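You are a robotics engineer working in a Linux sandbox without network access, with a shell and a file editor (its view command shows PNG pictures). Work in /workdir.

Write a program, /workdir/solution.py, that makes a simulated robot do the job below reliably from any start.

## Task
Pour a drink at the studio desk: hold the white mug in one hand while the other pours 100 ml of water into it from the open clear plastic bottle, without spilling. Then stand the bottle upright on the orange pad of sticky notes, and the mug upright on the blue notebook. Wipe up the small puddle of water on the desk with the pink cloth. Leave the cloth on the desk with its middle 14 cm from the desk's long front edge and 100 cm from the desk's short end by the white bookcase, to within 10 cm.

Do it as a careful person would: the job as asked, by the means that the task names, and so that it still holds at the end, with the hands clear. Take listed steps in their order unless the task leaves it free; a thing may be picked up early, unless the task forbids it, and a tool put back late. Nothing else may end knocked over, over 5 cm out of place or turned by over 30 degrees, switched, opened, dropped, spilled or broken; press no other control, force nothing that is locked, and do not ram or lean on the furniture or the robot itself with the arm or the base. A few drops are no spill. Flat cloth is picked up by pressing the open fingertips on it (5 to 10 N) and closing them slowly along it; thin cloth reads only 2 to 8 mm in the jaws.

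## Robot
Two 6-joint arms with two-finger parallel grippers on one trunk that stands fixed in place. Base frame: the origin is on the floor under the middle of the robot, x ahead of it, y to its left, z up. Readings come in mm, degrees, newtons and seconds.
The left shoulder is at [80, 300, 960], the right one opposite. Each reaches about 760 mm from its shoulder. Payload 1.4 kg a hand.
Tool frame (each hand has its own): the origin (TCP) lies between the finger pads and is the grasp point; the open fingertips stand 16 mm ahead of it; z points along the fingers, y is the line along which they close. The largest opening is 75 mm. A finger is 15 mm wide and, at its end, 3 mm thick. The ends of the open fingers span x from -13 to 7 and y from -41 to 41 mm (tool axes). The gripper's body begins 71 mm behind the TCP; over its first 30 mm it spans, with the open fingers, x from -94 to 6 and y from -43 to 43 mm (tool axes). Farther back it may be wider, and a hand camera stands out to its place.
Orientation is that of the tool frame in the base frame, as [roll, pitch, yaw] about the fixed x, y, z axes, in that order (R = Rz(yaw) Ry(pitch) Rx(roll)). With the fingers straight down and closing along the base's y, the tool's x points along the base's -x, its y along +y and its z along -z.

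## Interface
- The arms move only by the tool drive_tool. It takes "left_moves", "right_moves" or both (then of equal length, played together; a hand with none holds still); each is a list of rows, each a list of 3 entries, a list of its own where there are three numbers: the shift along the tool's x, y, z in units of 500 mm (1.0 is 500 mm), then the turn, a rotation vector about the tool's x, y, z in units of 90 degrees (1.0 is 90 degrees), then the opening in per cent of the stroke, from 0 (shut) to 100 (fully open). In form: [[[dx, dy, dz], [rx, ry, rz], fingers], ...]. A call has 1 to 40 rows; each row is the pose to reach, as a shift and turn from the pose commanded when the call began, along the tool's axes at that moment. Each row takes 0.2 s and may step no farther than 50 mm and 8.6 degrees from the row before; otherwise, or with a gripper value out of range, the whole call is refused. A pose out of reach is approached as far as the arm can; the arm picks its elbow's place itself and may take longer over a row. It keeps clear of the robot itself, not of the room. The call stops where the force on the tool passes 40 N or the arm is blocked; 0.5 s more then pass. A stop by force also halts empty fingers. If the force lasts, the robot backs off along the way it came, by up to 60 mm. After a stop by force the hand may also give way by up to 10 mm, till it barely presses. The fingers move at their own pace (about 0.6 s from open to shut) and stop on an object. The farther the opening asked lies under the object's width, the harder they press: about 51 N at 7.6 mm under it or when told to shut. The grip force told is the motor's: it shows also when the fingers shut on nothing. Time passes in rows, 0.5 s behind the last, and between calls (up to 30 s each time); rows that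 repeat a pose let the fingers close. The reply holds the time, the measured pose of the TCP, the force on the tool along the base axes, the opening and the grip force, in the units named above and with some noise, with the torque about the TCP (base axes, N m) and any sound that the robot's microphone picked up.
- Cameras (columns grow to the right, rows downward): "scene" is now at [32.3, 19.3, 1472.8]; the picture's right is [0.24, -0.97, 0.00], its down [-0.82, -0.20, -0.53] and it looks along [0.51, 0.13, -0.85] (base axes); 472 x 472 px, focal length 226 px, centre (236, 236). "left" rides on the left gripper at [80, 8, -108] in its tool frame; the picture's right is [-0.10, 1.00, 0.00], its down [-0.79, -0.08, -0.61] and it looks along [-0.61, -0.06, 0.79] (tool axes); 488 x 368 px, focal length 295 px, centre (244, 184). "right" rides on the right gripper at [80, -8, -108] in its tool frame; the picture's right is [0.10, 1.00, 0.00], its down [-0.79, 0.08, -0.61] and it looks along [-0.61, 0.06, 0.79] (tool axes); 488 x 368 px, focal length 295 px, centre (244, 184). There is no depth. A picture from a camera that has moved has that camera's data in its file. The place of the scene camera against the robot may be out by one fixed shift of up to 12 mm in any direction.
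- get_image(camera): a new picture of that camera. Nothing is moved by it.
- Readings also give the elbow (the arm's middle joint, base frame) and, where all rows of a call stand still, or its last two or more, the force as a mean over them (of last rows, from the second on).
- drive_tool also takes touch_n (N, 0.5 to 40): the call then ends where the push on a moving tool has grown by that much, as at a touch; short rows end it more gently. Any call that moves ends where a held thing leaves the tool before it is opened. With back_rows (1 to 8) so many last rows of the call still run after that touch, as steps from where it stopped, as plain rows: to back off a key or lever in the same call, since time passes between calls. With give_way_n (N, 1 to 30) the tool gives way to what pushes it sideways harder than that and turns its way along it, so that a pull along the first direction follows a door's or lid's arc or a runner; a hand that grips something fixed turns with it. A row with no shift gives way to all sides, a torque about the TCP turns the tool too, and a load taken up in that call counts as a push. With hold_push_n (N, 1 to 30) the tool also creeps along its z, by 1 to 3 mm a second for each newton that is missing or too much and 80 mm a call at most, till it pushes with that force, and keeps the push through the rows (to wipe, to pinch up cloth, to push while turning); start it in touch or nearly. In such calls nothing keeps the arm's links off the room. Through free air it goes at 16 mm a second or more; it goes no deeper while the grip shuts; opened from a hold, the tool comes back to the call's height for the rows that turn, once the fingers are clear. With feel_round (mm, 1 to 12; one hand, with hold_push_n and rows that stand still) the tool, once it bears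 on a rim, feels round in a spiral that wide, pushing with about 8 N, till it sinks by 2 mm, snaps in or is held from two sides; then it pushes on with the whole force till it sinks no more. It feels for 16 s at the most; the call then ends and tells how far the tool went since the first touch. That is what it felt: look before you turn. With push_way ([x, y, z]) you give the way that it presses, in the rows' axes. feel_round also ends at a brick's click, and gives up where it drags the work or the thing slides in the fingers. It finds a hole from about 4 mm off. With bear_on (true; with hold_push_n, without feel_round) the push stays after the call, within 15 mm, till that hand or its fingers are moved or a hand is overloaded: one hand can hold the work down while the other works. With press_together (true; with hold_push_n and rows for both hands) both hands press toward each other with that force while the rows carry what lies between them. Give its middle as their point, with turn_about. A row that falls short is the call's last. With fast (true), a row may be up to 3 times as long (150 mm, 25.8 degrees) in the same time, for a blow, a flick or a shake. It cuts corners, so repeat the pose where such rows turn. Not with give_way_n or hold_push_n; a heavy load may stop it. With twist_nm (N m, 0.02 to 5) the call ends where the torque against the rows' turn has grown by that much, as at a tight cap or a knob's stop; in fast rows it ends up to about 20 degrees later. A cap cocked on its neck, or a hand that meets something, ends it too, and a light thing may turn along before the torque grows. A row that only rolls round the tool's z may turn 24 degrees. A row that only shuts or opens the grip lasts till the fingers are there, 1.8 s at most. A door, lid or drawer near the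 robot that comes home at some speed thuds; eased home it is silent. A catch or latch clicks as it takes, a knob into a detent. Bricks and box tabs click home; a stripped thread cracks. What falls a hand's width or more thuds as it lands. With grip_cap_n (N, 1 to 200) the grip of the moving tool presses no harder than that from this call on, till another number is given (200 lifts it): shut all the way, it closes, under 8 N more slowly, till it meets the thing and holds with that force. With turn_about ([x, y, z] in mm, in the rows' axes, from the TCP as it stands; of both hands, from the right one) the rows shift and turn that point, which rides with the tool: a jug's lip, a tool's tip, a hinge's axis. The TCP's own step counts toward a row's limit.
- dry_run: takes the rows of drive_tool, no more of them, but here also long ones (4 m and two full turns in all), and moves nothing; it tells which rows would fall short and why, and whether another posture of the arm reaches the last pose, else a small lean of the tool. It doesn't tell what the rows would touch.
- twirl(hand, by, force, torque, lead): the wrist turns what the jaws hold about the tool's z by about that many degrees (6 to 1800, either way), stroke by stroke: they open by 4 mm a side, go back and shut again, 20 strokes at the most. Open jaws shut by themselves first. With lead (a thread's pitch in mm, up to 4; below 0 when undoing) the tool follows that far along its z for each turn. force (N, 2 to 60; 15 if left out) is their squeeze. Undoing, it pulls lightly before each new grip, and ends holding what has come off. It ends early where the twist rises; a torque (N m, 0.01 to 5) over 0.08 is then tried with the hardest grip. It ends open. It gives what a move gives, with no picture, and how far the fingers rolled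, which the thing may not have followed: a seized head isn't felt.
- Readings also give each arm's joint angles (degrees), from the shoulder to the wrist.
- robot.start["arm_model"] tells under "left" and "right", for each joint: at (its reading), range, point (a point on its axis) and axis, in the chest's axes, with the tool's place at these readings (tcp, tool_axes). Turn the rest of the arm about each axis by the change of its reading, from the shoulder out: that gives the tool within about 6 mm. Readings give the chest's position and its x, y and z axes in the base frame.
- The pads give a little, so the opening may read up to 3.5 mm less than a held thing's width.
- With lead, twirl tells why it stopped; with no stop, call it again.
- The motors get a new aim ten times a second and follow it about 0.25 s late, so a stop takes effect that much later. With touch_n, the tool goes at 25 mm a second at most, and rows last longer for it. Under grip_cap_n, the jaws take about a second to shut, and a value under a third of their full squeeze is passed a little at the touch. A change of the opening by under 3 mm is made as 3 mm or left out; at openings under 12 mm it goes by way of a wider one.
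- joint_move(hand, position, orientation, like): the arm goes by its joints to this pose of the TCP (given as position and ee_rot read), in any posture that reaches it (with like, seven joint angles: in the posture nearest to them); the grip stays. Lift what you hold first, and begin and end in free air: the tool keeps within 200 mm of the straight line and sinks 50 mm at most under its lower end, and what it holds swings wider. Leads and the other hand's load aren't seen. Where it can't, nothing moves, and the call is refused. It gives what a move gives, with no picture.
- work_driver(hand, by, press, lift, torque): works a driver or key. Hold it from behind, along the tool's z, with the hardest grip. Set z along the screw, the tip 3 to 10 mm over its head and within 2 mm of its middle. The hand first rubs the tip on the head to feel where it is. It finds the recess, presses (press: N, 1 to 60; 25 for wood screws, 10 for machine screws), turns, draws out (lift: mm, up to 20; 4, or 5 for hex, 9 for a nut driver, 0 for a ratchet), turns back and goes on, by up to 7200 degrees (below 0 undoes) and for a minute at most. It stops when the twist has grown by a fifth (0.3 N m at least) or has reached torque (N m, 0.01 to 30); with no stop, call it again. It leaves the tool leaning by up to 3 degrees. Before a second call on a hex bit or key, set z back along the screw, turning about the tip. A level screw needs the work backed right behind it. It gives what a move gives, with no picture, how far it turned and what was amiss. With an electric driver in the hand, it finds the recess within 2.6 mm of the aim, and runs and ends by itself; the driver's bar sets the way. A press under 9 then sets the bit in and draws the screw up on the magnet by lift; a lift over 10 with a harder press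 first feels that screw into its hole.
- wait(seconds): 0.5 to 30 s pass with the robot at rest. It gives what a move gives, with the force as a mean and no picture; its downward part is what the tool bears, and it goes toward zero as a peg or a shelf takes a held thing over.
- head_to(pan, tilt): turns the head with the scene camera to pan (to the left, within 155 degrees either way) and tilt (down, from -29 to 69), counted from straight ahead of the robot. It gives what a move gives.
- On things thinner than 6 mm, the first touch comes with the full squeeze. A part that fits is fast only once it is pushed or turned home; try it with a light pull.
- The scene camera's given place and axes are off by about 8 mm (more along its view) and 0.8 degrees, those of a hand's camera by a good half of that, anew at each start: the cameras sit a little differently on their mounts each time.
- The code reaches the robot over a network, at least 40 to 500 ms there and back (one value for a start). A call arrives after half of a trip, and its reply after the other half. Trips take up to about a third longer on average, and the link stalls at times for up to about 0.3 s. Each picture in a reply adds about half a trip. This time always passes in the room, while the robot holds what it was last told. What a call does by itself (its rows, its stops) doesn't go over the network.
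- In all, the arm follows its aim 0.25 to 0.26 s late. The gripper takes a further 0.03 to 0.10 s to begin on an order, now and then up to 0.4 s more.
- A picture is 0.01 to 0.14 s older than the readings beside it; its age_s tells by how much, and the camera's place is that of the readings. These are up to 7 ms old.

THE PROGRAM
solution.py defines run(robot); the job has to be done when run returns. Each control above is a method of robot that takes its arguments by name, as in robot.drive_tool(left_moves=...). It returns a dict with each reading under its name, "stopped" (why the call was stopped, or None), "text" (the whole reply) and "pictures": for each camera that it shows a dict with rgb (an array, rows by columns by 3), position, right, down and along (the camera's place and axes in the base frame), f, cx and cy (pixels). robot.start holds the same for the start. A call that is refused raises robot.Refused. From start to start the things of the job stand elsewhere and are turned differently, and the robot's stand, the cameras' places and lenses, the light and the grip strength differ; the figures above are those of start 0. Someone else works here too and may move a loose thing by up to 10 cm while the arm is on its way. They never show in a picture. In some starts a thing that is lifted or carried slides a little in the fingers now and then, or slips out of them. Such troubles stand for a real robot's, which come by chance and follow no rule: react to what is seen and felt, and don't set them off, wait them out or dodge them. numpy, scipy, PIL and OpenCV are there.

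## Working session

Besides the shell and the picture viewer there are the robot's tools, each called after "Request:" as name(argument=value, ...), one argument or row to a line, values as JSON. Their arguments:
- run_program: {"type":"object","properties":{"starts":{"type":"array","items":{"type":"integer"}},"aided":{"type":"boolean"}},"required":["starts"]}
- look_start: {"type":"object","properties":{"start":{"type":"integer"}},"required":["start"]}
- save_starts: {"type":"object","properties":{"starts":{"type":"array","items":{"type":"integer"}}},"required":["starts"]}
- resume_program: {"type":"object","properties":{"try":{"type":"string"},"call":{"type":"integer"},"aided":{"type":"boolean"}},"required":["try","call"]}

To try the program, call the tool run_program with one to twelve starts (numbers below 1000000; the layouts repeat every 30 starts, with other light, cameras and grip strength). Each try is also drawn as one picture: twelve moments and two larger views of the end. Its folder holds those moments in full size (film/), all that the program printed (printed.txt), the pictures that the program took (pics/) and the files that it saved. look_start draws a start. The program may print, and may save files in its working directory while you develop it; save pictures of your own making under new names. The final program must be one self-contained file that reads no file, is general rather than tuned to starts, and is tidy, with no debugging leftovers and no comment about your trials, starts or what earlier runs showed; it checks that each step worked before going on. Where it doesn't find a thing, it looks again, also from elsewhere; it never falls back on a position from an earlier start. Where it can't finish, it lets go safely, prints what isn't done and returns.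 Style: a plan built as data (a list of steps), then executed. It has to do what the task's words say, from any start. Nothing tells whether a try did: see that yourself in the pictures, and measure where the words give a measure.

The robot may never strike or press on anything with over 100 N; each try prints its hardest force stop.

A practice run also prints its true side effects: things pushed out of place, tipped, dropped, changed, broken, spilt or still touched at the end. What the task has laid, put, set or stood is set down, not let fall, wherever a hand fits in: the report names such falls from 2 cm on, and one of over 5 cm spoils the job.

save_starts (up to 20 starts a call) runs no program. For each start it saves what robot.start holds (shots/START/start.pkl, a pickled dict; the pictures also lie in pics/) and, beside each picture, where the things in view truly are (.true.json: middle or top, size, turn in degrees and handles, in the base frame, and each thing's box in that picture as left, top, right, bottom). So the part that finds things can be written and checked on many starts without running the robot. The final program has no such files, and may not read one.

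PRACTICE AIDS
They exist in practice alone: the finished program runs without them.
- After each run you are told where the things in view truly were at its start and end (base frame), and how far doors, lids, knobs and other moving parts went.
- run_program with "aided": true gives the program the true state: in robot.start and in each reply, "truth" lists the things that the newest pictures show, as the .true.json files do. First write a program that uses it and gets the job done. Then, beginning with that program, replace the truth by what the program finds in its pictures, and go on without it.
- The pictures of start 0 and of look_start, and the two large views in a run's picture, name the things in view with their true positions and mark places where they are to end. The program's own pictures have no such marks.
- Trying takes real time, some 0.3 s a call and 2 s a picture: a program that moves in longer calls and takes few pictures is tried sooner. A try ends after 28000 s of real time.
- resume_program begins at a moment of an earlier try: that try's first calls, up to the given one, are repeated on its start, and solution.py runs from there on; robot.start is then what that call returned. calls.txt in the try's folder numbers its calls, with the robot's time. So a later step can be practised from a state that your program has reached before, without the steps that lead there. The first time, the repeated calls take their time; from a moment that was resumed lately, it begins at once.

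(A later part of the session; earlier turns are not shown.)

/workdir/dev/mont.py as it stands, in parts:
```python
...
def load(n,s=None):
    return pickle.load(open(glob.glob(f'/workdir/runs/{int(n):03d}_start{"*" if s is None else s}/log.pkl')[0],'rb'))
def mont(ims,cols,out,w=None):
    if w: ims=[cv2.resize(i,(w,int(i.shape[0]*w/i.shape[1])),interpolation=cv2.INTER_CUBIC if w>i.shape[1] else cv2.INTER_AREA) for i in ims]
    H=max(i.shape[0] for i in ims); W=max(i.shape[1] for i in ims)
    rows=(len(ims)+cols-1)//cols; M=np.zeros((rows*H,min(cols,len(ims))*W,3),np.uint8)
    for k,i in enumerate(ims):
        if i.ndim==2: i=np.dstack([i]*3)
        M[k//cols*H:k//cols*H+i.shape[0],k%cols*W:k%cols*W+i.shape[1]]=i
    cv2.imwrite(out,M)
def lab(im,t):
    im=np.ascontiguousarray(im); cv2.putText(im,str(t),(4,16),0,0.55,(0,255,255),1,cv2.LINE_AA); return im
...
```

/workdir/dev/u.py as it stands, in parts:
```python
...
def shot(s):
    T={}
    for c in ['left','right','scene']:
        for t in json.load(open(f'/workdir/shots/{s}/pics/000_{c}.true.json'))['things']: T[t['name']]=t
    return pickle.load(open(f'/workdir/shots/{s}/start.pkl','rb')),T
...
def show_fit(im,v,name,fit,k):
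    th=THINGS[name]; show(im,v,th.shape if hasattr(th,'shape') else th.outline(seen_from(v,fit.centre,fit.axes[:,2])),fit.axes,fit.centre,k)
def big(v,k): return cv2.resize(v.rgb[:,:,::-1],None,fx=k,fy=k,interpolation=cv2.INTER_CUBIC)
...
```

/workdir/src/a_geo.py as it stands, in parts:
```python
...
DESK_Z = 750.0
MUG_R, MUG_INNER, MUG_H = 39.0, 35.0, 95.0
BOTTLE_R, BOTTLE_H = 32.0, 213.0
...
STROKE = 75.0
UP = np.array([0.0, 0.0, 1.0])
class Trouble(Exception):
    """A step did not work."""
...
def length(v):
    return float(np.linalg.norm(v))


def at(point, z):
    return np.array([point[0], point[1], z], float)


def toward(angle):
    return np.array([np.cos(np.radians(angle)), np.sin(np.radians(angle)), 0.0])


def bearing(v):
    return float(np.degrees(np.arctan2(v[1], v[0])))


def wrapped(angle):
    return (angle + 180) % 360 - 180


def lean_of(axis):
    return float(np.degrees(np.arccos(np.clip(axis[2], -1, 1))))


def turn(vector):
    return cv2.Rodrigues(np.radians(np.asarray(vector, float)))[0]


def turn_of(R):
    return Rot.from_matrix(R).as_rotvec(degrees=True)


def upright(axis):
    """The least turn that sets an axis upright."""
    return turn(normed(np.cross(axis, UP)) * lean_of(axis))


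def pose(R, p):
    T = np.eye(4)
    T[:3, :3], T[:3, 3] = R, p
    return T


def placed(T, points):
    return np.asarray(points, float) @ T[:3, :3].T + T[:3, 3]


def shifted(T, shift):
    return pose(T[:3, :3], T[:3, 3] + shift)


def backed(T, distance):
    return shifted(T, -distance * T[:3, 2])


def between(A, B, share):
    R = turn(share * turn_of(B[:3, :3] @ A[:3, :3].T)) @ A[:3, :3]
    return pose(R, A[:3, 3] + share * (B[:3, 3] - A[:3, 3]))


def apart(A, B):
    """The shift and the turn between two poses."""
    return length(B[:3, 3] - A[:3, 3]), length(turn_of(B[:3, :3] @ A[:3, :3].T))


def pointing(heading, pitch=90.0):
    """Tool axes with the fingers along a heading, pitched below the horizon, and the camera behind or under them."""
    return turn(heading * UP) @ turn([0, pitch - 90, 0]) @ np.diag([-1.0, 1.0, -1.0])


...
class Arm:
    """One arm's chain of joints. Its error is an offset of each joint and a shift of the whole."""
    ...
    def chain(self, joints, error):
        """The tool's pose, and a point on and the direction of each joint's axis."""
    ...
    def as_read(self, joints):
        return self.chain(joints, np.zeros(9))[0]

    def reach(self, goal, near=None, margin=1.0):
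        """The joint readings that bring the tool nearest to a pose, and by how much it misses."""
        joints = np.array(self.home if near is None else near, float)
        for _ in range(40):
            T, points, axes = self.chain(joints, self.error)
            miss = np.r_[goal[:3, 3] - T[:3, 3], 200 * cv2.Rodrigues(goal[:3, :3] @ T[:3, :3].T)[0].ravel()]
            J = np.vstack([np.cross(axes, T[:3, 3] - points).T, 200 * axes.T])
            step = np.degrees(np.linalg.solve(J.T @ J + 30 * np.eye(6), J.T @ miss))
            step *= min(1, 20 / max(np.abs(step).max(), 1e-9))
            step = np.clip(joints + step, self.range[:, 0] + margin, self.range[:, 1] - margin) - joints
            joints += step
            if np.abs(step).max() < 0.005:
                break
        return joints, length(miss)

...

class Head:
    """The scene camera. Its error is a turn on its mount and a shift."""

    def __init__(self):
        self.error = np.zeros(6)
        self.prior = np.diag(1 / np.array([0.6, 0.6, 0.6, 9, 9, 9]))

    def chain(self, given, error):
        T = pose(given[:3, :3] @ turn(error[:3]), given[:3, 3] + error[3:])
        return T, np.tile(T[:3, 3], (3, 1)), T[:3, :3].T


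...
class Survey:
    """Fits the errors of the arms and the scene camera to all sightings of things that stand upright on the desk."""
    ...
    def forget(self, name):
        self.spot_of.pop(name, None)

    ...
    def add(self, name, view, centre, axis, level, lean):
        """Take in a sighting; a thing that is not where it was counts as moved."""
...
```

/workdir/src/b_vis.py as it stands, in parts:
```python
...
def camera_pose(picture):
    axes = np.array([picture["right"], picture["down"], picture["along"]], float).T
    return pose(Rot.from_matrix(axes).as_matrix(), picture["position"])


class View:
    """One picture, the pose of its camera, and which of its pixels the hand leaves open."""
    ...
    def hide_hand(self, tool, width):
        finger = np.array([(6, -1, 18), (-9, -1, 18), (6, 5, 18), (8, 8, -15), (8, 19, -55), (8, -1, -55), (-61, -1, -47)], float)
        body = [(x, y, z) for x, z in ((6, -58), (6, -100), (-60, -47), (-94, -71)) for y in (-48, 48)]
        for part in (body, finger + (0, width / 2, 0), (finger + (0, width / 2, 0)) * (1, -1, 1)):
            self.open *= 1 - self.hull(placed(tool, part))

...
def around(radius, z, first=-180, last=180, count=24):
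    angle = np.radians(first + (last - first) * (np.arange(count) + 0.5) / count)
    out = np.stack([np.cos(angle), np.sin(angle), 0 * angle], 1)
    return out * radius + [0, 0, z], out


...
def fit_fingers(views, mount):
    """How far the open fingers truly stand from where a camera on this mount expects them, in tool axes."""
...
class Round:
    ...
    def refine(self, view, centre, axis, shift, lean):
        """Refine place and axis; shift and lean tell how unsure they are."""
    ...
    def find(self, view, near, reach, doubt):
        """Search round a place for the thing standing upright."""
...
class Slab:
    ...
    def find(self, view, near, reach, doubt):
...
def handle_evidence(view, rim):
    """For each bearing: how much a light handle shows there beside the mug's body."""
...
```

View /workdir/v/m.png

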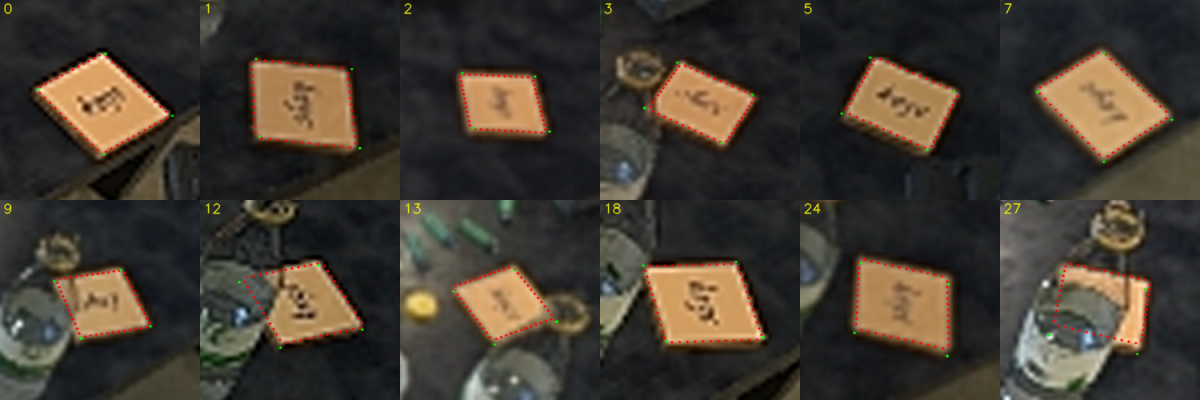

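```bash
cd /workdir/src; python3 - <<'E'
s=open('a_geo.py').read()
old=s[s.index('    def reach(self'):s.index('class Head:')]
new='''    def reach(self, goal, near=None, margin=0.5, error=None):
        """The joint readings that bring the tool nearest to a pose, and by how much it misses."""
        joints = np.array(self.home if near is None else near, float)
        low, high = self.range[:, 0] + margin, self.range[:, 1] - margin
        for _ in range(40):
            T, points, axes = self.chain(joints, self.error if error is None else error)
            miss = np.r_[goal[:3, 3] - T[:3, 3], 100 * cv2.Rodrigues(goal[:3, :3] @ T[:3, :3].T)[0].ravel()]
            J = np.vstack([np.cross(axes, T[:3, 3] - points).T, 100 * axes.T])
            for _ in range(2):
                step = np.degrees(np.linalg.solve(J.T @ J + 30 * np.eye(6), J.T @ miss))
                J = J * ~(((joints <= low) & (step < 0)) | ((joints >= high) & (step > 0)))
            last, joints = joints, np.clip(joints + step * min(1, 20 / max(np.abs(step).max(), 1e-9)), low, high)
            if np.abs(joints - last).max() < 0.005:
                break
        return joints, length(miss)

    def can_reach(self, goal, margin=2.0):
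        return self.reach(goal, margin=margin)[1] < 0.5


'''
open('a_geo.py','w').write(s.replace(old,new))
E
cat > c_rig.py <<'E'
# ---------------------------------------------------------------- the robot

HANDS = ("left", "right")


class Rig:
    """Moves and pictures in true poses, with the errors of the arms taken out as far as they are known."""

    def __init__(self, robot):
        self.robot, self.reply = robot, robot.start
        self.arms = {hand: Arm(robot.start, hand) for hand in HANDS}
        self.head = Head()
        self.opening = dict.fromkeys(HANDS, 100.0)
        self.given_mounts = {}
        for hand in HANDS:
            R = Rot.from_euler("xyz", self.reply[hand + "_ee_rot"], degrees=True).as_matrix()
            self.given_mounts[hand] = np.linalg.inv(pose(R, self.reply[hand + "_position"])) @ camera_pose(self.reply["pictures"][hand])
        self.mounts = dict(self.given_mounts)

    def call(self, name, **arguments):
        try:
            reply = getattr(self.robot, name)(**arguments)
        except self.robot.Refused as refusal:
            raise Trouble(f"{name} was refused: {refusal}") from refusal
        if "left_joint angles" in reply:
            self.reply = reply
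        return reply

    def joints(self, hand):
        return np.array(self.reply[hand + "_joint angles"])[Arm.TURNING]

    def tool(self, hand):
        return self.arms[hand].tool(self.joints(hand))

    def width(self, hand):
        return self.reply[hand + "_width"]

    def wait(self, seconds):
        self.call("wait", seconds=seconds)

    def picture(self, camera):
        return self.call("get_image", camera=camera)["pictures"][camera]

    def view_of(self, picture, camera):
        given = camera_pose(picture)
        if camera == "scene":
            return View(picture, self.head.chain(given, self.head.error)[0], camera, given)
        arm = self.arms[camera]
        joints = arm.reach(given @ np.linalg.inv(self.given_mounts[camera]), self.joints(camera), -5, np.zeros(9))[0]
        view = View(picture, arm.tool(joints) @ self.mounts[camera], camera, joints)
        view.hide_hand(arm.tool(joints), self.width(camera))
        return view

    def look(self, camera):
        return self.view_of(self.picture(camera), camera)

    def follow(self, hand, path, speed=200.0, eased=True, still=0, **options):
        """Drive through a list of joint readings; tells why the arm stopped early, if it did."""
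        arm = self.arms[hand]
        path = np.vstack([self.joints(hand), path])
        poses = [arm.as_read(joints) for joints in path]
        way = np.cumsum([0] + [max(np.max(np.multiply(apart(A, B), (1, 5.8))), 1e-6) for A, B in zip(poses, poses[1:])])
        count = int(np.clip(np.ceil(way[-1] * (np.pi / 2 if eased else 1) / (0.2 * speed)), 1, 40 - still))
        shares = np.arange(1, count + 1) / count
        rows = []
        for mark in way[-1] * ((1 - np.cos(np.pi * shares)) / 2 if eased else shares):
            step = np.linalg.inv(poses[0]) @ arm.as_read(np.array([np.interp(mark, way, column) for column in path.T]))
            rows.append([(step[:3, 3] / 500).tolist(), (turn_of(step[:3, :3]) / 90).tolist(), self.opening[hand]])
        return self.call("drive_tool", **{hand + "_moves": rows + rows[-1:] * still}, **options)["stopped"]

    def through(self, hand, poses, **options):
        """Drive the tool on straight lines through a list of poses."""
        path, last = [self.joints(hand)], self.tool(hand)
        for goal in poses:
            count = int(1 + max(np.divide(apart(last, goal), (25, 5))))
            for share in np.arange(1, count + 1) / count:
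                path.append(self.arms[hand].reach(between(last, goal, share), path[-1])[0])
            last = goal
        return self.follow(hand, path[1:], **options)

    def move(self, hand, *poses, **options):
        stopped = self.through(hand, poses, **options)
        if stopped:
            raise Trouble(f"the {hand} arm stopped: {stopped}")

    def settle(self, hand, goal, within=1.5, **options):
        """Move to a pose and make up for what the soft joints leave undone."""
        for _ in range(3):
            self.move(hand, goal, **options)
            if max(np.multiply(apart(self.tool(hand), goal), (1, 2))) < within:
                break

    def swing(self, hand, goal, **options):
        """Go to a pose by turning all joints evenly."""
        start = self.joints(hand)
        stopped = self.follow(hand, np.linspace(start, self.arms[hand].reach(goal, start)[0], 13)[1:], **options)
        if stopped:
            raise Trouble(f"the {hand} arm stopped: {stopped}")

    def fingers(self, hand, *widths, **options):
        """Open or close the fingers through a list of widths, one a row."""
        rows = [[[0, 0, 0], [0, 0, 0], float(np.clip(100 * width / STROKE, 0, 100))] for width in widths]
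        self.opening[hand] = rows[-1][2]
        self.call("drive_tool", **{hand + "_moves": rows}, **options)


E
cat > z_tap.py <<'E'


# ---- dev only
import pickle, time, traceback
np.set_printoptions(precision=1, suppress=True, linewidth=200)
class Tap:
    def __init__(s, robot):
        s.rb = robot; s.start = robot.start; s.Refused = robot.Refused; s.log = [('start', None, robot.start)]; s.notes = []
    def __getattr__(s, name):
        def f(**kw):
            r = getattr(s.rb, name)(**kw); s.log.append((name, kw, r)); return r
        return f
TAP = None
def note(*a):
    print(len(TAP.log) - 1, *[round(float(x), 2) if isinstance(x, (float, np.floating)) else x for x in a])
def keep(tag, **kw): TAP.notes.append((len(TAP.log) - 1, tag, pickle.loads(pickle.dumps(kw))))
def true(name):
    for _, _, r in TAP.log[::-1]:
        for t in r.get('truth') or []:
            if t['name'] == name: return t
_run = run
def run(robot):
    global TAP
    TAP = Tap(robot)
    try: _run(TAP)
    except Exception: traceback.print_exc(file=__import__('sys').stdout)
    finally:
        pickle.dump(TAP.log, open('log.pkl', 'wb')); pickle.dump(TAP.notes, open('notes.pkl', 'wb'))
E
cat > d_job.py <<'E'
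# ---------------------------------------------------------------- the job

WORK_AREA = np.array([560.0, 0.0, 0.0])
RIM_GRIP = np.array([6.0, 37.0, 9.0])
BOTTLE_GRIP_HEIGHT, BOTTLE_GRIP_DEPTH = 108.0, 4.0
CARRY = 32.0


class Job:
    def __init__(self, robot):
        self.rig = Rig(robot)
        self.survey = Survey({**self.rig.arms, "scene": self.rig.head})
        self.axes = {}
        self.handle = np.zeros(len(HANDLE_WAYS))
        self.held = {}

    # ------------------------------------------------------------ looking

    def doubt(self, camera):
        if camera == "scene":
            return Doubt(2, 1)
        known = sum(seen.camera == camera for seen in self.survey.sightings)
        return Doubt(12, 4) if known == 0 else Doubt(6, 3) if known < 3 else Doubt(4, 2)

    def sight(self, view, name, reach, near=None):
        """Look for a thing standing on the desk, and take it into the survey."""
        thing = THINGS[name]
        level = DESK_Z + thing.origin
        fit = thing.find(view, at(self.survey.place(name) if near is None else near, level), reach, self.doubt(view.camera))
        keep("sight", name=name, fit=tuple(fit), T=pose(view.R, view.p), camera=view.camera)
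        if fit.score < thing.least:
            note("no", name, view.camera, fit.score)
            return False
        spot = self.survey.spot_of.get(name)
        evidence = handle_evidence(view, fit.centre) if name == "mug" else 0
        self.survey.add(name, view, fit.centre, fit.axes[:, 2], level, 30.0 if view.camera == "scene" else thing.lean)
        moved = self.survey.spot_of[name] != spot
        if name == "mug":
            self.handle = evidence + (0 if moved else self.handle)
        self.axes[name] = fit.axes
        note(name, view.camera, fit.score, fit.centre - self.survey.place(name), lean_of(fit.axes[:, 2]), self.survey.place(name)[:2], "NEW" * moved)
        return True

    def look_round(self):
        for hand, way in (("left", 25), ("right", -35)):
            self.rig.swing(hand, pose(pointing(way), self.rig.arms[hand].foot + 300 * toward(way) + 1000 * UP))
        self.rig.call("head_to", pan=0, tilt=45)
        picture = self.rig.picture("scene")
        for name in THINGS:
            if not self.sight(self.rig.view_of(picture, "scene"), name, 450, WORK_AREA):
                raise Trouble(f"the {name} was not found")

    def lookout(self, hand, name, aside=0.0):
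        """A pose high over the desk from which the hand's camera sees a thing."""
        foot, place = self.rig.arms[hand].foot, at(self.survey.place(name), 0)
        way = bearing(place - foot)
        back = max(90 if name == "mug" else 170, length(place - foot) - 430)
        pitch = 80 if name == "mug" else 60
        return pose(pointing(way + aside, pitch), at(place - back * toward(way + aside), 1010))

    def learn_hand(self, hand, name):
        """Find the fingers against their camera, and the arm's errors from a few looks at a thing."""
        rig = self.rig
        pictures = [rig.picture(hand)]
        for aside in (-25, 25, 0):
            rig.swing(hand, self.lookout(hand, name, aside))
            pictures.append(rig.picture(hand))
        shift, score = fit_fingers([View(picture, camera_pose(picture), hand, None) for picture in pictures], rig.given_mounts[hand])
        note("fingers", hand, shift, score)
        rig.mounts[hand] = shifted(rig.given_mounts[hand], -shift)
        for picture in pictures[1:]:
            for other in (name, "mug" if name == "bottle" else "bottle"):
                self.sight(rig.view_of(picture, hand), other, 120 if other == name else 30)
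        note("error", rig.arms[hand].error)

    # ------------------------------------------------------------ mug

    def rim_grasp(self):
        """The steepest reachable pinch on the mug's rim, clear of its handle."""
        arm, rim = self.rig.arms["left"], self.survey.place("mug")
        handle = HANDLE_WAYS[np.argmax(self.handle)]
        walls = bearing(rim - arm.foot) + np.array(sorted(range(30, 200, 10), key=lambda side: abs(side - 145)))
        for pitch in range(90, 30, -5):
            for wall in walls[np.abs(wrapped(walls - handle)) >= 50]:
                grasp = self.rim_pose(wall, pitch)
                if arm.can_reach(shifted(grasp, 15 * UP)):
                    return wall, pitch
        raise Trouble("the mug is out of reach")

    def rim_pose(self, wall, pitch):
        return pose(pointing(wall - 90, pitch), self.survey.place("mug") + pointing(wall - 90) @ RIM_GRIP)

    def take_mug(self):
        rig = self.rig
        wall, pitch = self.rim_grasp()
        note("grasp", wall, pitch, HANDLE_WAYS[np.argmax(self.handle)], true("mug")["yaw"] % 360)
        rig.swing("left", shifted(backed(self.rim_pose(wall, pitch), 40), 70 * UP))
        self.sight(rig.look("left"), "mug", 120)
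        for _ in range(4):
            wall, pitch = self.rim_grasp()
            rig.settle("left", backed(self.rim_pose(wall, pitch), 45), 3)
            self.sight(rig.look("left"), "mug", 120)
            if apart(rig.tool("left"), backed(self.rim_pose(wall, pitch), 45))[0] < 6:
                break
        grasp = self.rim_pose(wall, pitch)
        rig.move("left", grasp, speed=80)
        note("at", wall, pitch, rig.tool("left")[:3, 3] - grasp[:3, 3], rig.reply["left_ft_force"])
        rig.look("left")
        rig.fingers("left", 60, 45, 30, 22, 15, 0, 0, 0)
        note("shut", rig.width("left"), rig.reply["left_grip_force"], rig.reply["left_ft_force"])
        self.held["left"] = np.linalg.inv(grasp) @ pose(np.eye(3), self.survey.place("mug"))
        self.check_held("left", "mug")
        rig.move("left", shifted(rig.tool("left"), CARRY * UP - 15 * toward(bearing(grasp[:3, 3] - rig.arms["left"].foot))), speed=80)
        self.check_held("left", "mug")
        note(true("mug"))
        self.survey.forget("mug")

    def check_held(self, hand, name):
        view = self.rig.look(hand)
        tool = self.rig.arms[hand].tool(view.reading)
        T = tool @ self.held[hand]
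        fit = THINGS[name].refine(view, T[:3, 3], T[:3, 2], 6, 5)
        keep("sight", name=name, fit=tuple(fit), T=pose(view.R, view.p), camera=hand)
        new = np.linalg.inv(tool) @ pose(upright(fit.axes[:, 2]).T @ upright(T[:3, 2]) @ T[:3, :3], fit.centre)
        note("held", name, fit.score, new[:3, 3], new[:3, 2] * 57.3, "lean", lean_of(fit.axes[:, 2]), "w", self.rig.width(hand))
        if name == "mug":
            self.held[hand] = new

    def mug_at(self, foot, heading):
        """The left tool's pose that holds the mug upright with its foot at a place."""
        held = self.held["left"]
        R = upright(pointing(heading) @ held[:3, 2]) @ pointing(heading)
        return pose(R, foot + MUG_H * UP - R @ held[:3, 3])

    # ------------------------------------------------------------ bottle

    def bottle_pose(self, heading, pitch, back=0.0, up=0.0):
        R = pointing(heading, pitch)
        return pose(R, self.survey.place("bottle") + (BOTTLE_GRIP_HEIGHT + up) * UP + BOTTLE_GRIP_DEPTH * R[:, 2] - back * toward(heading))

    def take_bottle(self):
        rig = self.rig
        for pitch, back, up in ((25, 130, 40), (10, 100, 0), (10, 62, 0), (10, 62, 0)):
            heading = bearing(self.survey.place("bottle") - rig.arms["right"].foot)
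            rig.settle("right", self.bottle_pose(heading, pitch, back, up), 3 if back > 70 else 1.5)
            self.sight(rig.look("right"), "bottle", 120)
        grasp = self.bottle_pose(heading, 10)
        rig.move("right", grasp, speed=70)
        note("at", rig.tool("right")[:3, 3] - grasp[:3, 3], rig.reply["right_ft_force"])
        self.held["right"] = np.linalg.inv(rig.tool("right")) @ pose(turn(heading * UP), self.survey.place("bottle"))
        self.check_held("right", "bottle")
        rig.fingers("right", *[0] * 8, grip_cap_n=30)
        note("shut", rig.width("right"), rig.reply["right_grip_force"], rig.reply["right_ft_force"])
        self.check_held("right", "bottle")
        rig.move("right", shifted(rig.tool("right"), CARRY * UP), speed=80)
        self.check_held("right", "bottle")
        note(true("water bottle"))
        self.survey.forget("bottle")

    def tipped(self, lip, heading, tilt):
        """The right tool's pose that tips the bottle to the left of a heading, with its lip at a place."""
        spin = 25 * min(1, tilt / 70)
        R = turn(heading * UP) @ turn([-tilt, 0, 0]) @ turn([0, 0, -spin])
        return pose(R, lip - R @ (BOTTLE_H * UP + 12 * toward(90 + spin))) @ np.linalg.inv(self.held["right"])


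def run(robot):
    job = Job(robot)
    rig = job.rig
    job.look_round()
    park = rig.tool("right")
    job.learn_hand("right", "bottle")
    rig.swing("right", park)
    job.learn_hand("left", "mug")
    job.take_mug()
    rig.move("left", job.mug_at(at(job.survey.place("notebook"), DESK_Z + 42), 30), speed=130)
    job.check_held("left", "mug")
    rig.swing("right", job.lookout("right", "bottle"))
    job.take_bottle()
    spot, heading = np.array([440.0, 80, DESK_Z + 35]), 35
    side = toward(heading + 90)
    rim = spot + MUG_H * UP
    rig.move("right", job.tipped(at(spot - 190 * side, DESK_Z + CARRY + BOTTLE_H), heading, 0), speed=130)
    rig.settle("left", job.mug_at(spot, heading), speed=130)
    job.check_held("left", "mug")
    rig.look("scene")
    rig.move("right", *[job.tipped(rim - np.interp(t, (0, 65), (190, 70)) * side + np.interp(t, (0, 30, 65), (115, 100, 45)) * UP, heading, t)
                        for t in np.linspace(5, 65, 13)], speed=130)
    rig.look("scene"); rig.look("left")
    rig.settle("right", job.tipped(rim - 12 * side + 22 * UP, heading, 72), speed=80)
    for k in range(17):
        T = rig.tool("right") @ job.held["right"]
        view = rig.look("left")
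        keep("pour", T=pose(view.R, view.p), bottle=T, mug=rig.tool("left") @ job.held["left"])
        if k % 4 == 0:
            rig.look("scene"); rig.look("right")
        note("tilt", lean_of(T[:3, 2]), placed(T, (0, 12, BOTTLE_H)) - rim, true("water bottle").get("tilt"), rig.reply["clock"], rig.reply.get("sounds"))
        rig.follow("right", [rig.joints("right") + [0, 0, 0, 0, 0, (2 if k < 3 else 1) * np.sign(rig.joints("right")[5])]], speed=30)
        rig.wait(1.0)
    rig.look("left")
    rig.move("right", job.tipped(rim - 12 * side + 25 * UP, heading, 70), speed=80)
    rig.move("right", job.tipped(rim - 70 * side + 45 * UP, heading, 65), speed=80)
    rig.look("left"); rig.look("scene")
    rig.move("right", *[job.tipped(rim - np.interp(t, (0, 65), (190, 70)) * side + np.interp(t, (0, 30, 65), (115, 100, 45)) * UP, heading, t)
                        for t in np.linspace(60, 0, 13)], speed=130)
    job.check_held("right", "bottle"); job.check_held("left", "mug"); rig.look("scene")
    print(rig.reply["text"])
E
cd /workdir; cat > mk.sh <<'E'
cat src/[a-z]_*.py > solution.py; python3 -m py_compile solution.py
E
sh mk.sh; cat > /tmp/a.py <<'E'
exec(open('/workdir/dev/u.py').read())
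st,T=shot(0); print(st['pictures']['left']['right'],st['pictures']['left']['position'])
class R: start=st
j=Job(R); j.survey.spots=[np.array([556.,-87,750])]; j.survey.spot_of={'bottle':0}
g=j.bottle_pose(23,10); j.held['right']=np.linalg.inv(g)@pose(turn(23*UP),j.survey.place('bottle'))
rim=np.array([440,80,880.]); side=toward(125)
for t,b,u in ((0,190,115),(30,135,100),(65,70,45),(72,12,22),(90,12,22),(100,12,22)):
    T=j.tipped(rim-b*side+u*UP,35,t); q,e=j.rig.arms['right'].reach(T); B=T@j.held['right']
    print(t,T[:3,3],T[:3,2].round(2).tolist(),q,round(e,2),'foot',placed(B,around(32,0)[0])[:,2].min(),'cam',placed(T,(80,0,-108)))
E
python3 /tmp/a.py
```

```text
[0.1 1.  0. ] [316.1 310.2 997.7]
0 [559.1 -83.2 889.3] [0.81, 0.56, -0.17] [ 18.9  34.5 122.7 -56.9  74.2  -2.9] 0.0 foot 782.0 cam [ 460.6 -152.2  829.3]
30 [557.2 -80.7 894.8] [0.93, 0.35, -0.06] [ 28.3  38.5 125.8 -70.9  97.6 -29. ] 0.0 foot 785.5617599536296 cam [ 466.6 -157.2  831.7]
65 [541.3 -58.4 892.6] [0.93, 0.26, 0.28] [ 37.6  50.8 120.6 -87.5 113.7 -61.9] 19.22 foot 816.8584081702453 cam [ 470.5 -150.   824.3]
72 [509.9 -13.6 882.3] [0.9, 0.27, 0.34] [ 45.7  54.1 117.4 -87.5 121.6 -68.6] 27.13 foot 817.1872161143657 cam [ 444.4 -110.   815.5]
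90 [510.4 -14.4 915.7] [0.83, 0.37, 0.42] [ 43.7  49.7 121.  -87.5 113.  -86.1] 33.47 foot 882.0304569093805 cam [ 455.6 -126.   864.8]
100 [508.1 -11.1 933.8] [0.79, 0.43, 0.44] [ 42.6  47.3 123.1 -87.5 107.  -96.1] 35.28 foot 919.3209009833027 cam [ 457.8 -129.3  894.2]
```

```bash
cd /workdir; sed -i 's/@ turn(\[0, 0, -spin\])/@ turn([0, 0, spin])/; s/12 \* toward(90 + spin)/12 * toward(90 - spin)/' src/d_job.py; sh mk.sh; python3 /tmp/a.py
```

```text
[0.1 1.  0. ] [316.1 310.2 997.7]
0 [559.1 -83.2 889.3] [0.81, 0.56, -0.17] [ 18.9  34.5 122.7 -56.9  74.2  -2.9] 0.0 foot 782.0 cam [ 460.6 -152.2  829.3]
30 [556.5 -79.6 894.1] [0.75, 0.61, -0.24] [ 21.2  31.8 122.5 -49.6  72.5 -34.9] 0.0 foot 785.5617599536296 cam [ 488.  -187.9  853.3]
65 [540.6 -57.3 889.8] [0.74, 0.52, -0.43] [ 29.5  29.5 120.6 -34.7  84.7 -69.5] 0.0 foot 816.8584081702453 cam [ 492.8 -181.7  907.4]
72 [509.3 -12.7 879.2] [0.75, 0.48, -0.45] [ 38.8  31.4 120.4 -35.   95.5 -72. ] 0.0 foot 817.1872161143657 cam [ 461.8 -134.9  909. ]
90 [510.4 -14.4 912.3] [0.83, 0.37, -0.42] [ 42.   29.5 119.5 -33.4 106.3 -86.9] 0.0 foot 882.0304569093805 cam [ 455.6 -126.   963.2]
100 [508.5 -11.6 930.5] [0.87, 0.31, -0.38] [ 44.   29.3 119.1 -34.1 112.3 -95.6] 0.0 foot 919.3209009833027 cam [ 448.1 -115.3  991. ]
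```

```bash
cd /workdir; sed -i 's/rim - 12 \* side + 22 \* UP, heading, 72/rim - 12 * side + 32 * UP, heading, 72/; s/rim - 12 \* side + 25 \* UP, heading, 70/rim - 12 * side + 34 * UP, heading, 70/' src/d_job.py; sh mk.sh
```

```text
(no output)
```

Request:
run_program(
  starts=[0],
  aided=true,
)

```text
start 0: the program ran to its end; ended at 166 s after 135 calls; force stops 0; side effects: tea mug is still touched; water bottle is still touched; picture: runs/006_start0/film.png
truly, at the start (base frame, mm): mug middle [552.0, 83.0, 797.0], turned -36.0 degrees; water bottle middle [556.0, -87.0, 856.0], turned -129.0 degrees; sticky notes middle [677.0, -265.0, 755.0], turned -46.0 degrees; blue notebook middle [321.0, 206.0, 758.0], turned 178.0 degrees; pink microfibre cloth middle [481.0, 629.0, 756.0], its own corners [[393.0, 558.0, 752.0], [403.0, 554.0, 754.0], [404.0, 554.0, 757.0], [399.0, 569.0, 763.0]], 28% lying open; desk side leaf top [750.0, -198.0, 750.0], turned -45.0 degrees; notebook cover middle [321.0, 206.0, 767.0], turned to -0.0 degrees (shut 0.0, open 178.0); ratchet screwdriver middle [259.0, 434.0, 768.0], turned -123.0 degrees; fourth encoder knob middle [243.0, 644.0, 870.0], turned to -0.0 degrees (shut -140.0, open 140.0); fifteenth encoder knob middle [177.0, 615.0, 828.0], turned to -0.0 degrees (shut -140.0, open 140.0); seventh encoder knob middle [209.0, 646.0, 856.0], turned to -0.0 degrees (shut -140.0, open 140.0); third encoder knob middle [225.0, 662.0, 870.0], turned to -0.0 degrees (shut -140.0, open 140.0); battery charger middle [735.0, 127.0, 765.0], turned -45.0 degrees; knob controller middle [199.0, 654.0, 832.0], turned -46.0 degrees; fourteenth encoder knob middle [159.0, 633.0, 828.0], turned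 to -0.0 degrees (shut -140.0, open 140.0); tenth encoder knob middle [175.0, 649.0, 842.0], turned to -0.0 degrees (shut -140.0, open 140.0)
truly, at the end (base frame, mm): mug middle [456.0, 71.0, 836.0], turned -34.0 degrees; water bottle middle [549.0, -86.0, 897.0], turned -118.0 degrees; blue notebook middle [321.0, 206.0, 758.0], turned 178.0 degrees; pink microfibre cloth middle [481.0, 629.0, 756.0], its own corners [[393.0, 558.0, 752.0], [403.0, 554.0, 754.0], [404.0, 554.0, 757.0], [399.0, 569.0, 763.0]], 28% lying open; notebook cover middle [321.0, 206.0, 767.0], turned to -0.0 degrees (shut 0.0, open 178.0); lid middle [693.0, 28.0, 756.0], turned -45.0 degrees; charger switch middle [723.0, 83.0, 775.0], slid to 0.0 (shut 0.0, open 10.0); rechargeable cell middle [766.0, 47.0, 757.0], turned -59.0 degrees; rechargeable cell middle [813.0, -10.0, 757.0], turned -24.0 degrees; rechargeable cell middle [805.0, 32.0, 757.0], turned -39.0 degrees; battery charger middle [735.0, 127.0, 765.0], turned -45.0 degrees; rechargeable cell middle [871.0, -30.0, 757.0], turned -83.0 degrees; ratchet screwdriver middle [259.0, 434.0, 768.0], turned -123.0 degrees; tape record key middle [921.0, -96.0, 790.0], slid to -0.0 (shut 0.0, open 4.0); pencil middle [877.0, 71.0, 754.0], turned -41.0 degrees; tape play key middle [945.0, -120.0, 790.0], slid to -0.0 (shut 0.0, open 4.0)
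truly, parts that move: notebook cover turns from 0 (shut) to 178 (open) degrees: -0 at the start, -0 to -0 on the way, -0 at the end; fourth encoder knob turns from -140 (shut) to 140 (open) degrees: -0 at the start, -0 to -0 on the way, -0 at the end; fifteenth encoder knob turns from -140 (shut) to 140 (open) degrees: -0 at the start, -0 to -0 on the way, -0 at the end; seventh encoder knob turns from -140 (shut) to 140 (open) degrees: -0 at the start, -0 to -0 on the way, -0 at the end; third encoder knob turns from -140 (shut) to 140 (open) degrees: -0 at the start, -0 to -0 on the way, -0 at the end; fourteenth encoder knob turns from -140 (shut) to 140 (open) degrees: -0 at the start, -0 to -0 on the way, -0 at the end; tenth encoder knob turns from -140 (shut) to 140 (open) degrees: -0 at the start, -0 to -0 on the way, -0 at the end; second encoder knob turns from -140 (shut) to 140 (open) degrees: -0 at the start, -0 to -0 on the way, -0 at the end
[ 2.3  1.2 -3.6] 1.16 [551.7 -88.3] 
40 bottle right 0.39 [-2.5 -0.5  2.6] 2.91 [594.4 -59.2] NEW
44 bottle right 0.42 [-0.2 -0.   0.2] 0.5 [574.3 -78.6] NEW
48 bottle right 0.64 [ 1.1  0.2 -1.6] 1.14 [563.5 -85.1] NEW
49 at [ 2.   1.4 11.1] [-3.2, -2.2, 1.1]
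50 held bottle 0.62 [120.   -1.3   5.6] [-57.    1.   -6.1] lean 2.02 w 75.1
51 shut 59.7 30.7 [-3.5, -0.9, 0.9]
52 held bottle 0.56 [115.9   0.3  13.3] [-56.5  -0.2  -9.4] lean 1.23 w 59.7
54 held bottle 0.56 [115.3   0.6  15.3] [-56.3  -0.4 -10.5] lean 2.03 w 59.7
54 {'name': 'water bottle', 'centre': [551.0, -90.0, 858.0], 'size': [64.0, 64.0, 213.0], 'yaw': -130.0, 'tilt': 4, 'foot_top_z': [749.0, 967.0]}
58 held mug 0.77 [-10.9 -37.4  -6.2] [ -0.8  -1.6 -57.3] lean 0.43 w 7.0
68 tilt 72.32 [  2.9 -12.3  30.1] 72 101.5 None
71 tilt 73.71 [  2.7 -13.2  28. ] 73 105.1 None
74 tilt 75.54 [  2.5 -13.1  27. ] 75 108.3 None
77 tilt 77.2 [  1.7 -13.4  25.6] 77 111.6 None
82 tilt 78.23 [  1.6 -13.9  24.7] 78 114.4 None
85 tilt 79.26 [  1.1 -14.1  23.8] 79 117.7 None
88 tilt 80.02 [  1.  -15.   22.4] 80 120.5 None
91 tilt 81.23 [  0.2 -14.9  21.4] 81 123.5 None
96 tilt 81.72 [  0.3 -15.3  21. ] 81 126.4 None
99 tilt 82.57 [ -0.2 -15.5  19.3] 82 129.6 None
102 tilt 83.9 [ -0.6 -16.   18.2] 84 132.7 None
105 tilt 84.71 [ -0.4 -16.   18.1] 84 135.6 None
110 tilt 85.42 [ -0.6 -16.3  17.5] 85 138.4 None
113 tilt 86.26 [ -0.5 -16.8  16.8] 86 141.6 None
116 tilt 87.31 [ -1.4 -17.7  14.5] 87 144.5 None
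119 tilt 88.34 [ -1.5 -17.8  14.3] 88 147.3 None
124 tilt 89.49 [ -1.1 -19.   13.3] 89 150.3 None
133 held bottle 0.48 [108.7   7.   25.5] [-54.9  -6.2 -15. ] lean 10.38 w 59.7
134 held mug 0.74 [-10.8 -37.4  -6. ] [ -0.9  -1.7 -57.3] lean 0.63 w 7.0
clock: 164.8
left_position: [412.7, 108.5, 876.2]
left_ee_rot: [-179.4, -1.7, -144.4]
left_ft_force: [-1.5, 0.9, -2.2]
left_wrist_torque: [0.12, 0.13, -0.04]
left_width: 7.0
left_grip_force: 50.5
left_joint angles: [22.4, 36.7, 0.0, 80.0, 63.7, 88.2, 58.0]
left_elbow: [223.9, 231.8, 1172.1]
right_position: [562.6, -82.8, 899.6]
right_ee_rot: [148.0, 79.7, -177.5]
right_ft_force: [-0.3, 0.4, -1.4]
right_wrist_torque: [-0.02, -0.02, 0.05]
right_width: 59.7
right_grip_force: 30.3
right_joint angles: [18.2, 34.0, 0.0, 121.9, -56.8, 73.5, 2.9]
right_elbow: [218.9, -247.9, 1179.0]
right joints allow a turn about the tool's z of: [110.0, -120.0]
chest position: [0.2, 0.0, 960.0]
chest axes: [[1.0, 0.0, -0.0001], [0.0, 1.0, 0.0], [0.0001, 0.0, 1.0]]
head pan, tilt: [0.1, 44.9]
```

```bash
cd /workdir; head -42 runs/006_start0/printed.txt; python3 dev/mont.py 6 left 4 366 "[22,25,28,30,32,34,36,58,68,88,96,102,110,116,124,134]"; python3 - <<'E'
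import sys; sys.path.insert(0,'/workdir/dev')
from mont import *
L=load(6); print([(i,list(r['pictures'])[0][0]) for i,(n,k,r) in enumerate(L) if n=='get_image'])
E
```

```text
4 mug scene 0.96 [-0.2 -0.   0.2] 1.54 [519.6  92.8] NEW
4 bottle scene 0.82 [ 0.2 -0.  -0.3] 1.23 [539.1 -83.8] NEW
4 pad scene 0.99 [-0.7  0.3  0.9] 0.0 [ 658.9 -260.9] NEW
4 notebook scene 0.84 [ 0.4  0.3 -1. ] 0.0 [307.8 204.5] NEW
11 fingers right [1.2 3.2 7.5] 0.55
11 bottle right 0.69 [ -2.8 -11.4 -13.2] 6.06 [550.7 -90.6] 
11 mug right 0.91 [16.3 -3.   9.6] 2.03 [527.2  88.2] 
11 bottle right 0.83 [ 4.1  2.2 -8.9] 3.1 [543.8 -89.9] 
11 no mug right 0.39
11 bottle right 0.66 [ 0.8  1.5 -3.8] 1.85 [545.4 -88.7] 
11 mug right 0.59 [-2.9  0.5  1.1] 1.04 [527.1  89.1] 
11 error [ 0.5 -0.7 -0.1 -0.9 -0.4 -5.2 -5.2  0.4 -1.9]
19 fingers left [-4.5  4.6  6.2] 0.47
19 mug left 1.06 [-3.4  4.1  1.1] 2.36 [530.3  91.2] 
19 bottle left 0.49 [-5.9 -1.5 -9.4] 1.61 [548.4 -89.2] 
19 mug left 1.06 [-0.4  2.2  3.9] 0.09 [532.4  90.4] 
19 bottle left 0.68 [ 5.7 -1.6 -0.6] 3.4 [548.2 -89.2] 
19 mug left 1.05 [0.4 1.7 0.9] 0.66 [532.9  90.9] 
19 bottle left 0.42 [ 4.1 -4.8 -3.2] 2.94 [548.7 -88.6] 
19 error [ 0.3  0.7 -0.1 -2.1  0.9 -0.4 -9.3 -2.5  1.6]
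19 grasp 126.17 90 325 324.0
21 mug left 1.06 [2.1 2.  0.7] 0.57 [534.1  91.3] 
25 mug left 0.96 [ 2.1  1.3 -1.1] 0.55 [535.2  91.3] 
26 at 126.23 90 [-0.7 -0.4  1.9] [-11.1, 2.8, -1.2]
28 shut 7.0 51.2 [0.6, 0.3, 0.3]
29 held mug 0.71 [-10.7 -37.4  -6.3] [ -0.5  -1.  -57.3] lean 1.01 w 7.0
31 held mug 0.75 [-10.9 -37.5  -6. ] [ -0.6  -1.2 -57.3] lean 3.55 w 7.0
31 {'name': 'mug', 'centre': [534.0, 94.0, 810.0], 'size': [116.0, 78.0, 95.0], 'yaw': -32.0, 'tilt': 2, 'foot_top_z': [760.0, 859.0], 'handles': [[579.0, 66.0, 816.0]]}
33 held mug 0.71 [-11.  -37.5  -6.2] [ -0.6  -1.4 -57.3] lean 1.06 w 7.0
37 bottle right 0.92 [ 2.3  1.2 -3.6] 1.16 [551.7 -88.3] 
40 bottle right 0.39 [-2.5 -0.5  2.6] 2.91 [594.4 -59.2] NEW
44 bottle right 0.42 [-0.2 -0.   0.2] 0.5 [574.3 -78.6] NEW
48 bottle right 0.64 [ 1.1  0.2 -1.6] 1.14 [563.5 -85.1] NEW
49 at [ 2.   1.4 11.1] [-3.2, -2.2, 1.1]
50 held bottle 0.62 [120.   -1.3   5.6] [-57.    1.   -6.1] lean 2.02 w 75.1
51 shut 59.7 30.7 [-3.5, -0.9, 0.9]
52 held bottle 0.56 [115.9   0.3  13.3] [-56.5  -0.2  -9.4] lean 1.23 w 59.7
54 held bottle 0.56 [115.3   0.6  15.3] [-56.3  -0.4 -10.5] lean 2.03 w 59.7
54 {'name': 'water bottle', 'centre': [551.0, -90.0, 858.0], 'size': [64.0, 64.0, 213.0], 'yaw': -130.0, 'tilt': 4, 'foot_top_z': [749.0, 967.0]}
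58 held mug 0.77 [-10.9 -37.4  -6.2] [ -0.8  -1.6 -57.3] lean 0.43 w 7.0
68 tilt 72.32 [  2.9 -12.3  30.1] 72 101.5 None
71 tilt 73.71 [  2.7 -13.2  28. ] 73 105.1 None
6
[(4, 's'), (5, 'r'), (7, 'r'), (9, 'r'), (11, 'r'), (13, 'l'), (15, 'l'), (17, 'l'), (19, 'l'), (21, 'l'), (25, 'l'), (27, 'l'), (29, 'l'), (31, 'l'), (33, 'l'), (37, 'r'), (40, 'r'), (44, 'r'), (48, 'r'), (50, 'r'), (52, 'r'), (54, 'r'), (58, 'l'), (59, 's'), (61, 's'), (62, 'l'), (66, 'l'), (67, 's'), (68, 'r'), (71, 'l'), (74, 'l'), (77, 'l'), (80, 'l'), (81, 's'), (82, 'r'), (85, 'l'), (88, 'l'), (91, 'l'), (94, 'l'), (95, 's'), (96, 'r'), (99, 'l'), (102, 'l'), (105, 'l'), (108, 'l'), (109, 's'), (110, 'r'), (113, 'l'), (116, 'l'), (119, 'l'), (122, 'l'), (123, 's'), (124, 'r'), (127, 'l'), (130, 'l'), (131, 's'), (133, 'r'), (134, 'l'), (135, 's')]
```

```bash
cd /workdir; python3 dev/mont.py 6 left 3 488 "[25,31,66,94,102,108,116,122,134]"; cp v/m.png v/m2.png; cat > dev/sf.py <<'E'
exec(open('/workdir/dev/u.py').read())
run=sys.argv[1].split('.'); L=load(*run); N=pickle.load(open(glob.glob(f'/workdir/runs/{int(run[0]):03d}_start{run[1] if len(run)>1 else "*"}/notes.pkl')[0],'rb'))
sel=eval(sys.argv[2]); ims=[]
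for i,tag,d in N:
    if tag=='sight' and i in sel and L[i][0]=='get_image':
        v=View(L[i][2]['pictures'][d['camera']],d['T'],d['camera'],None); im=big(v,1.5); f=Fit(*d['fit']); show_fit(im,v,d['name'],f,1.5); ims.append(lab(im,f"{i} {d['name']} {f.score:.2f}"))
mont(ims,3,'/workdir/v/m.png',int(sys.argv[3]) if len(sys.argv)>3 else 488)
E
python3 dev/sf.py 6 "[37,40,44,48,52,133]"
```

```text
9
```

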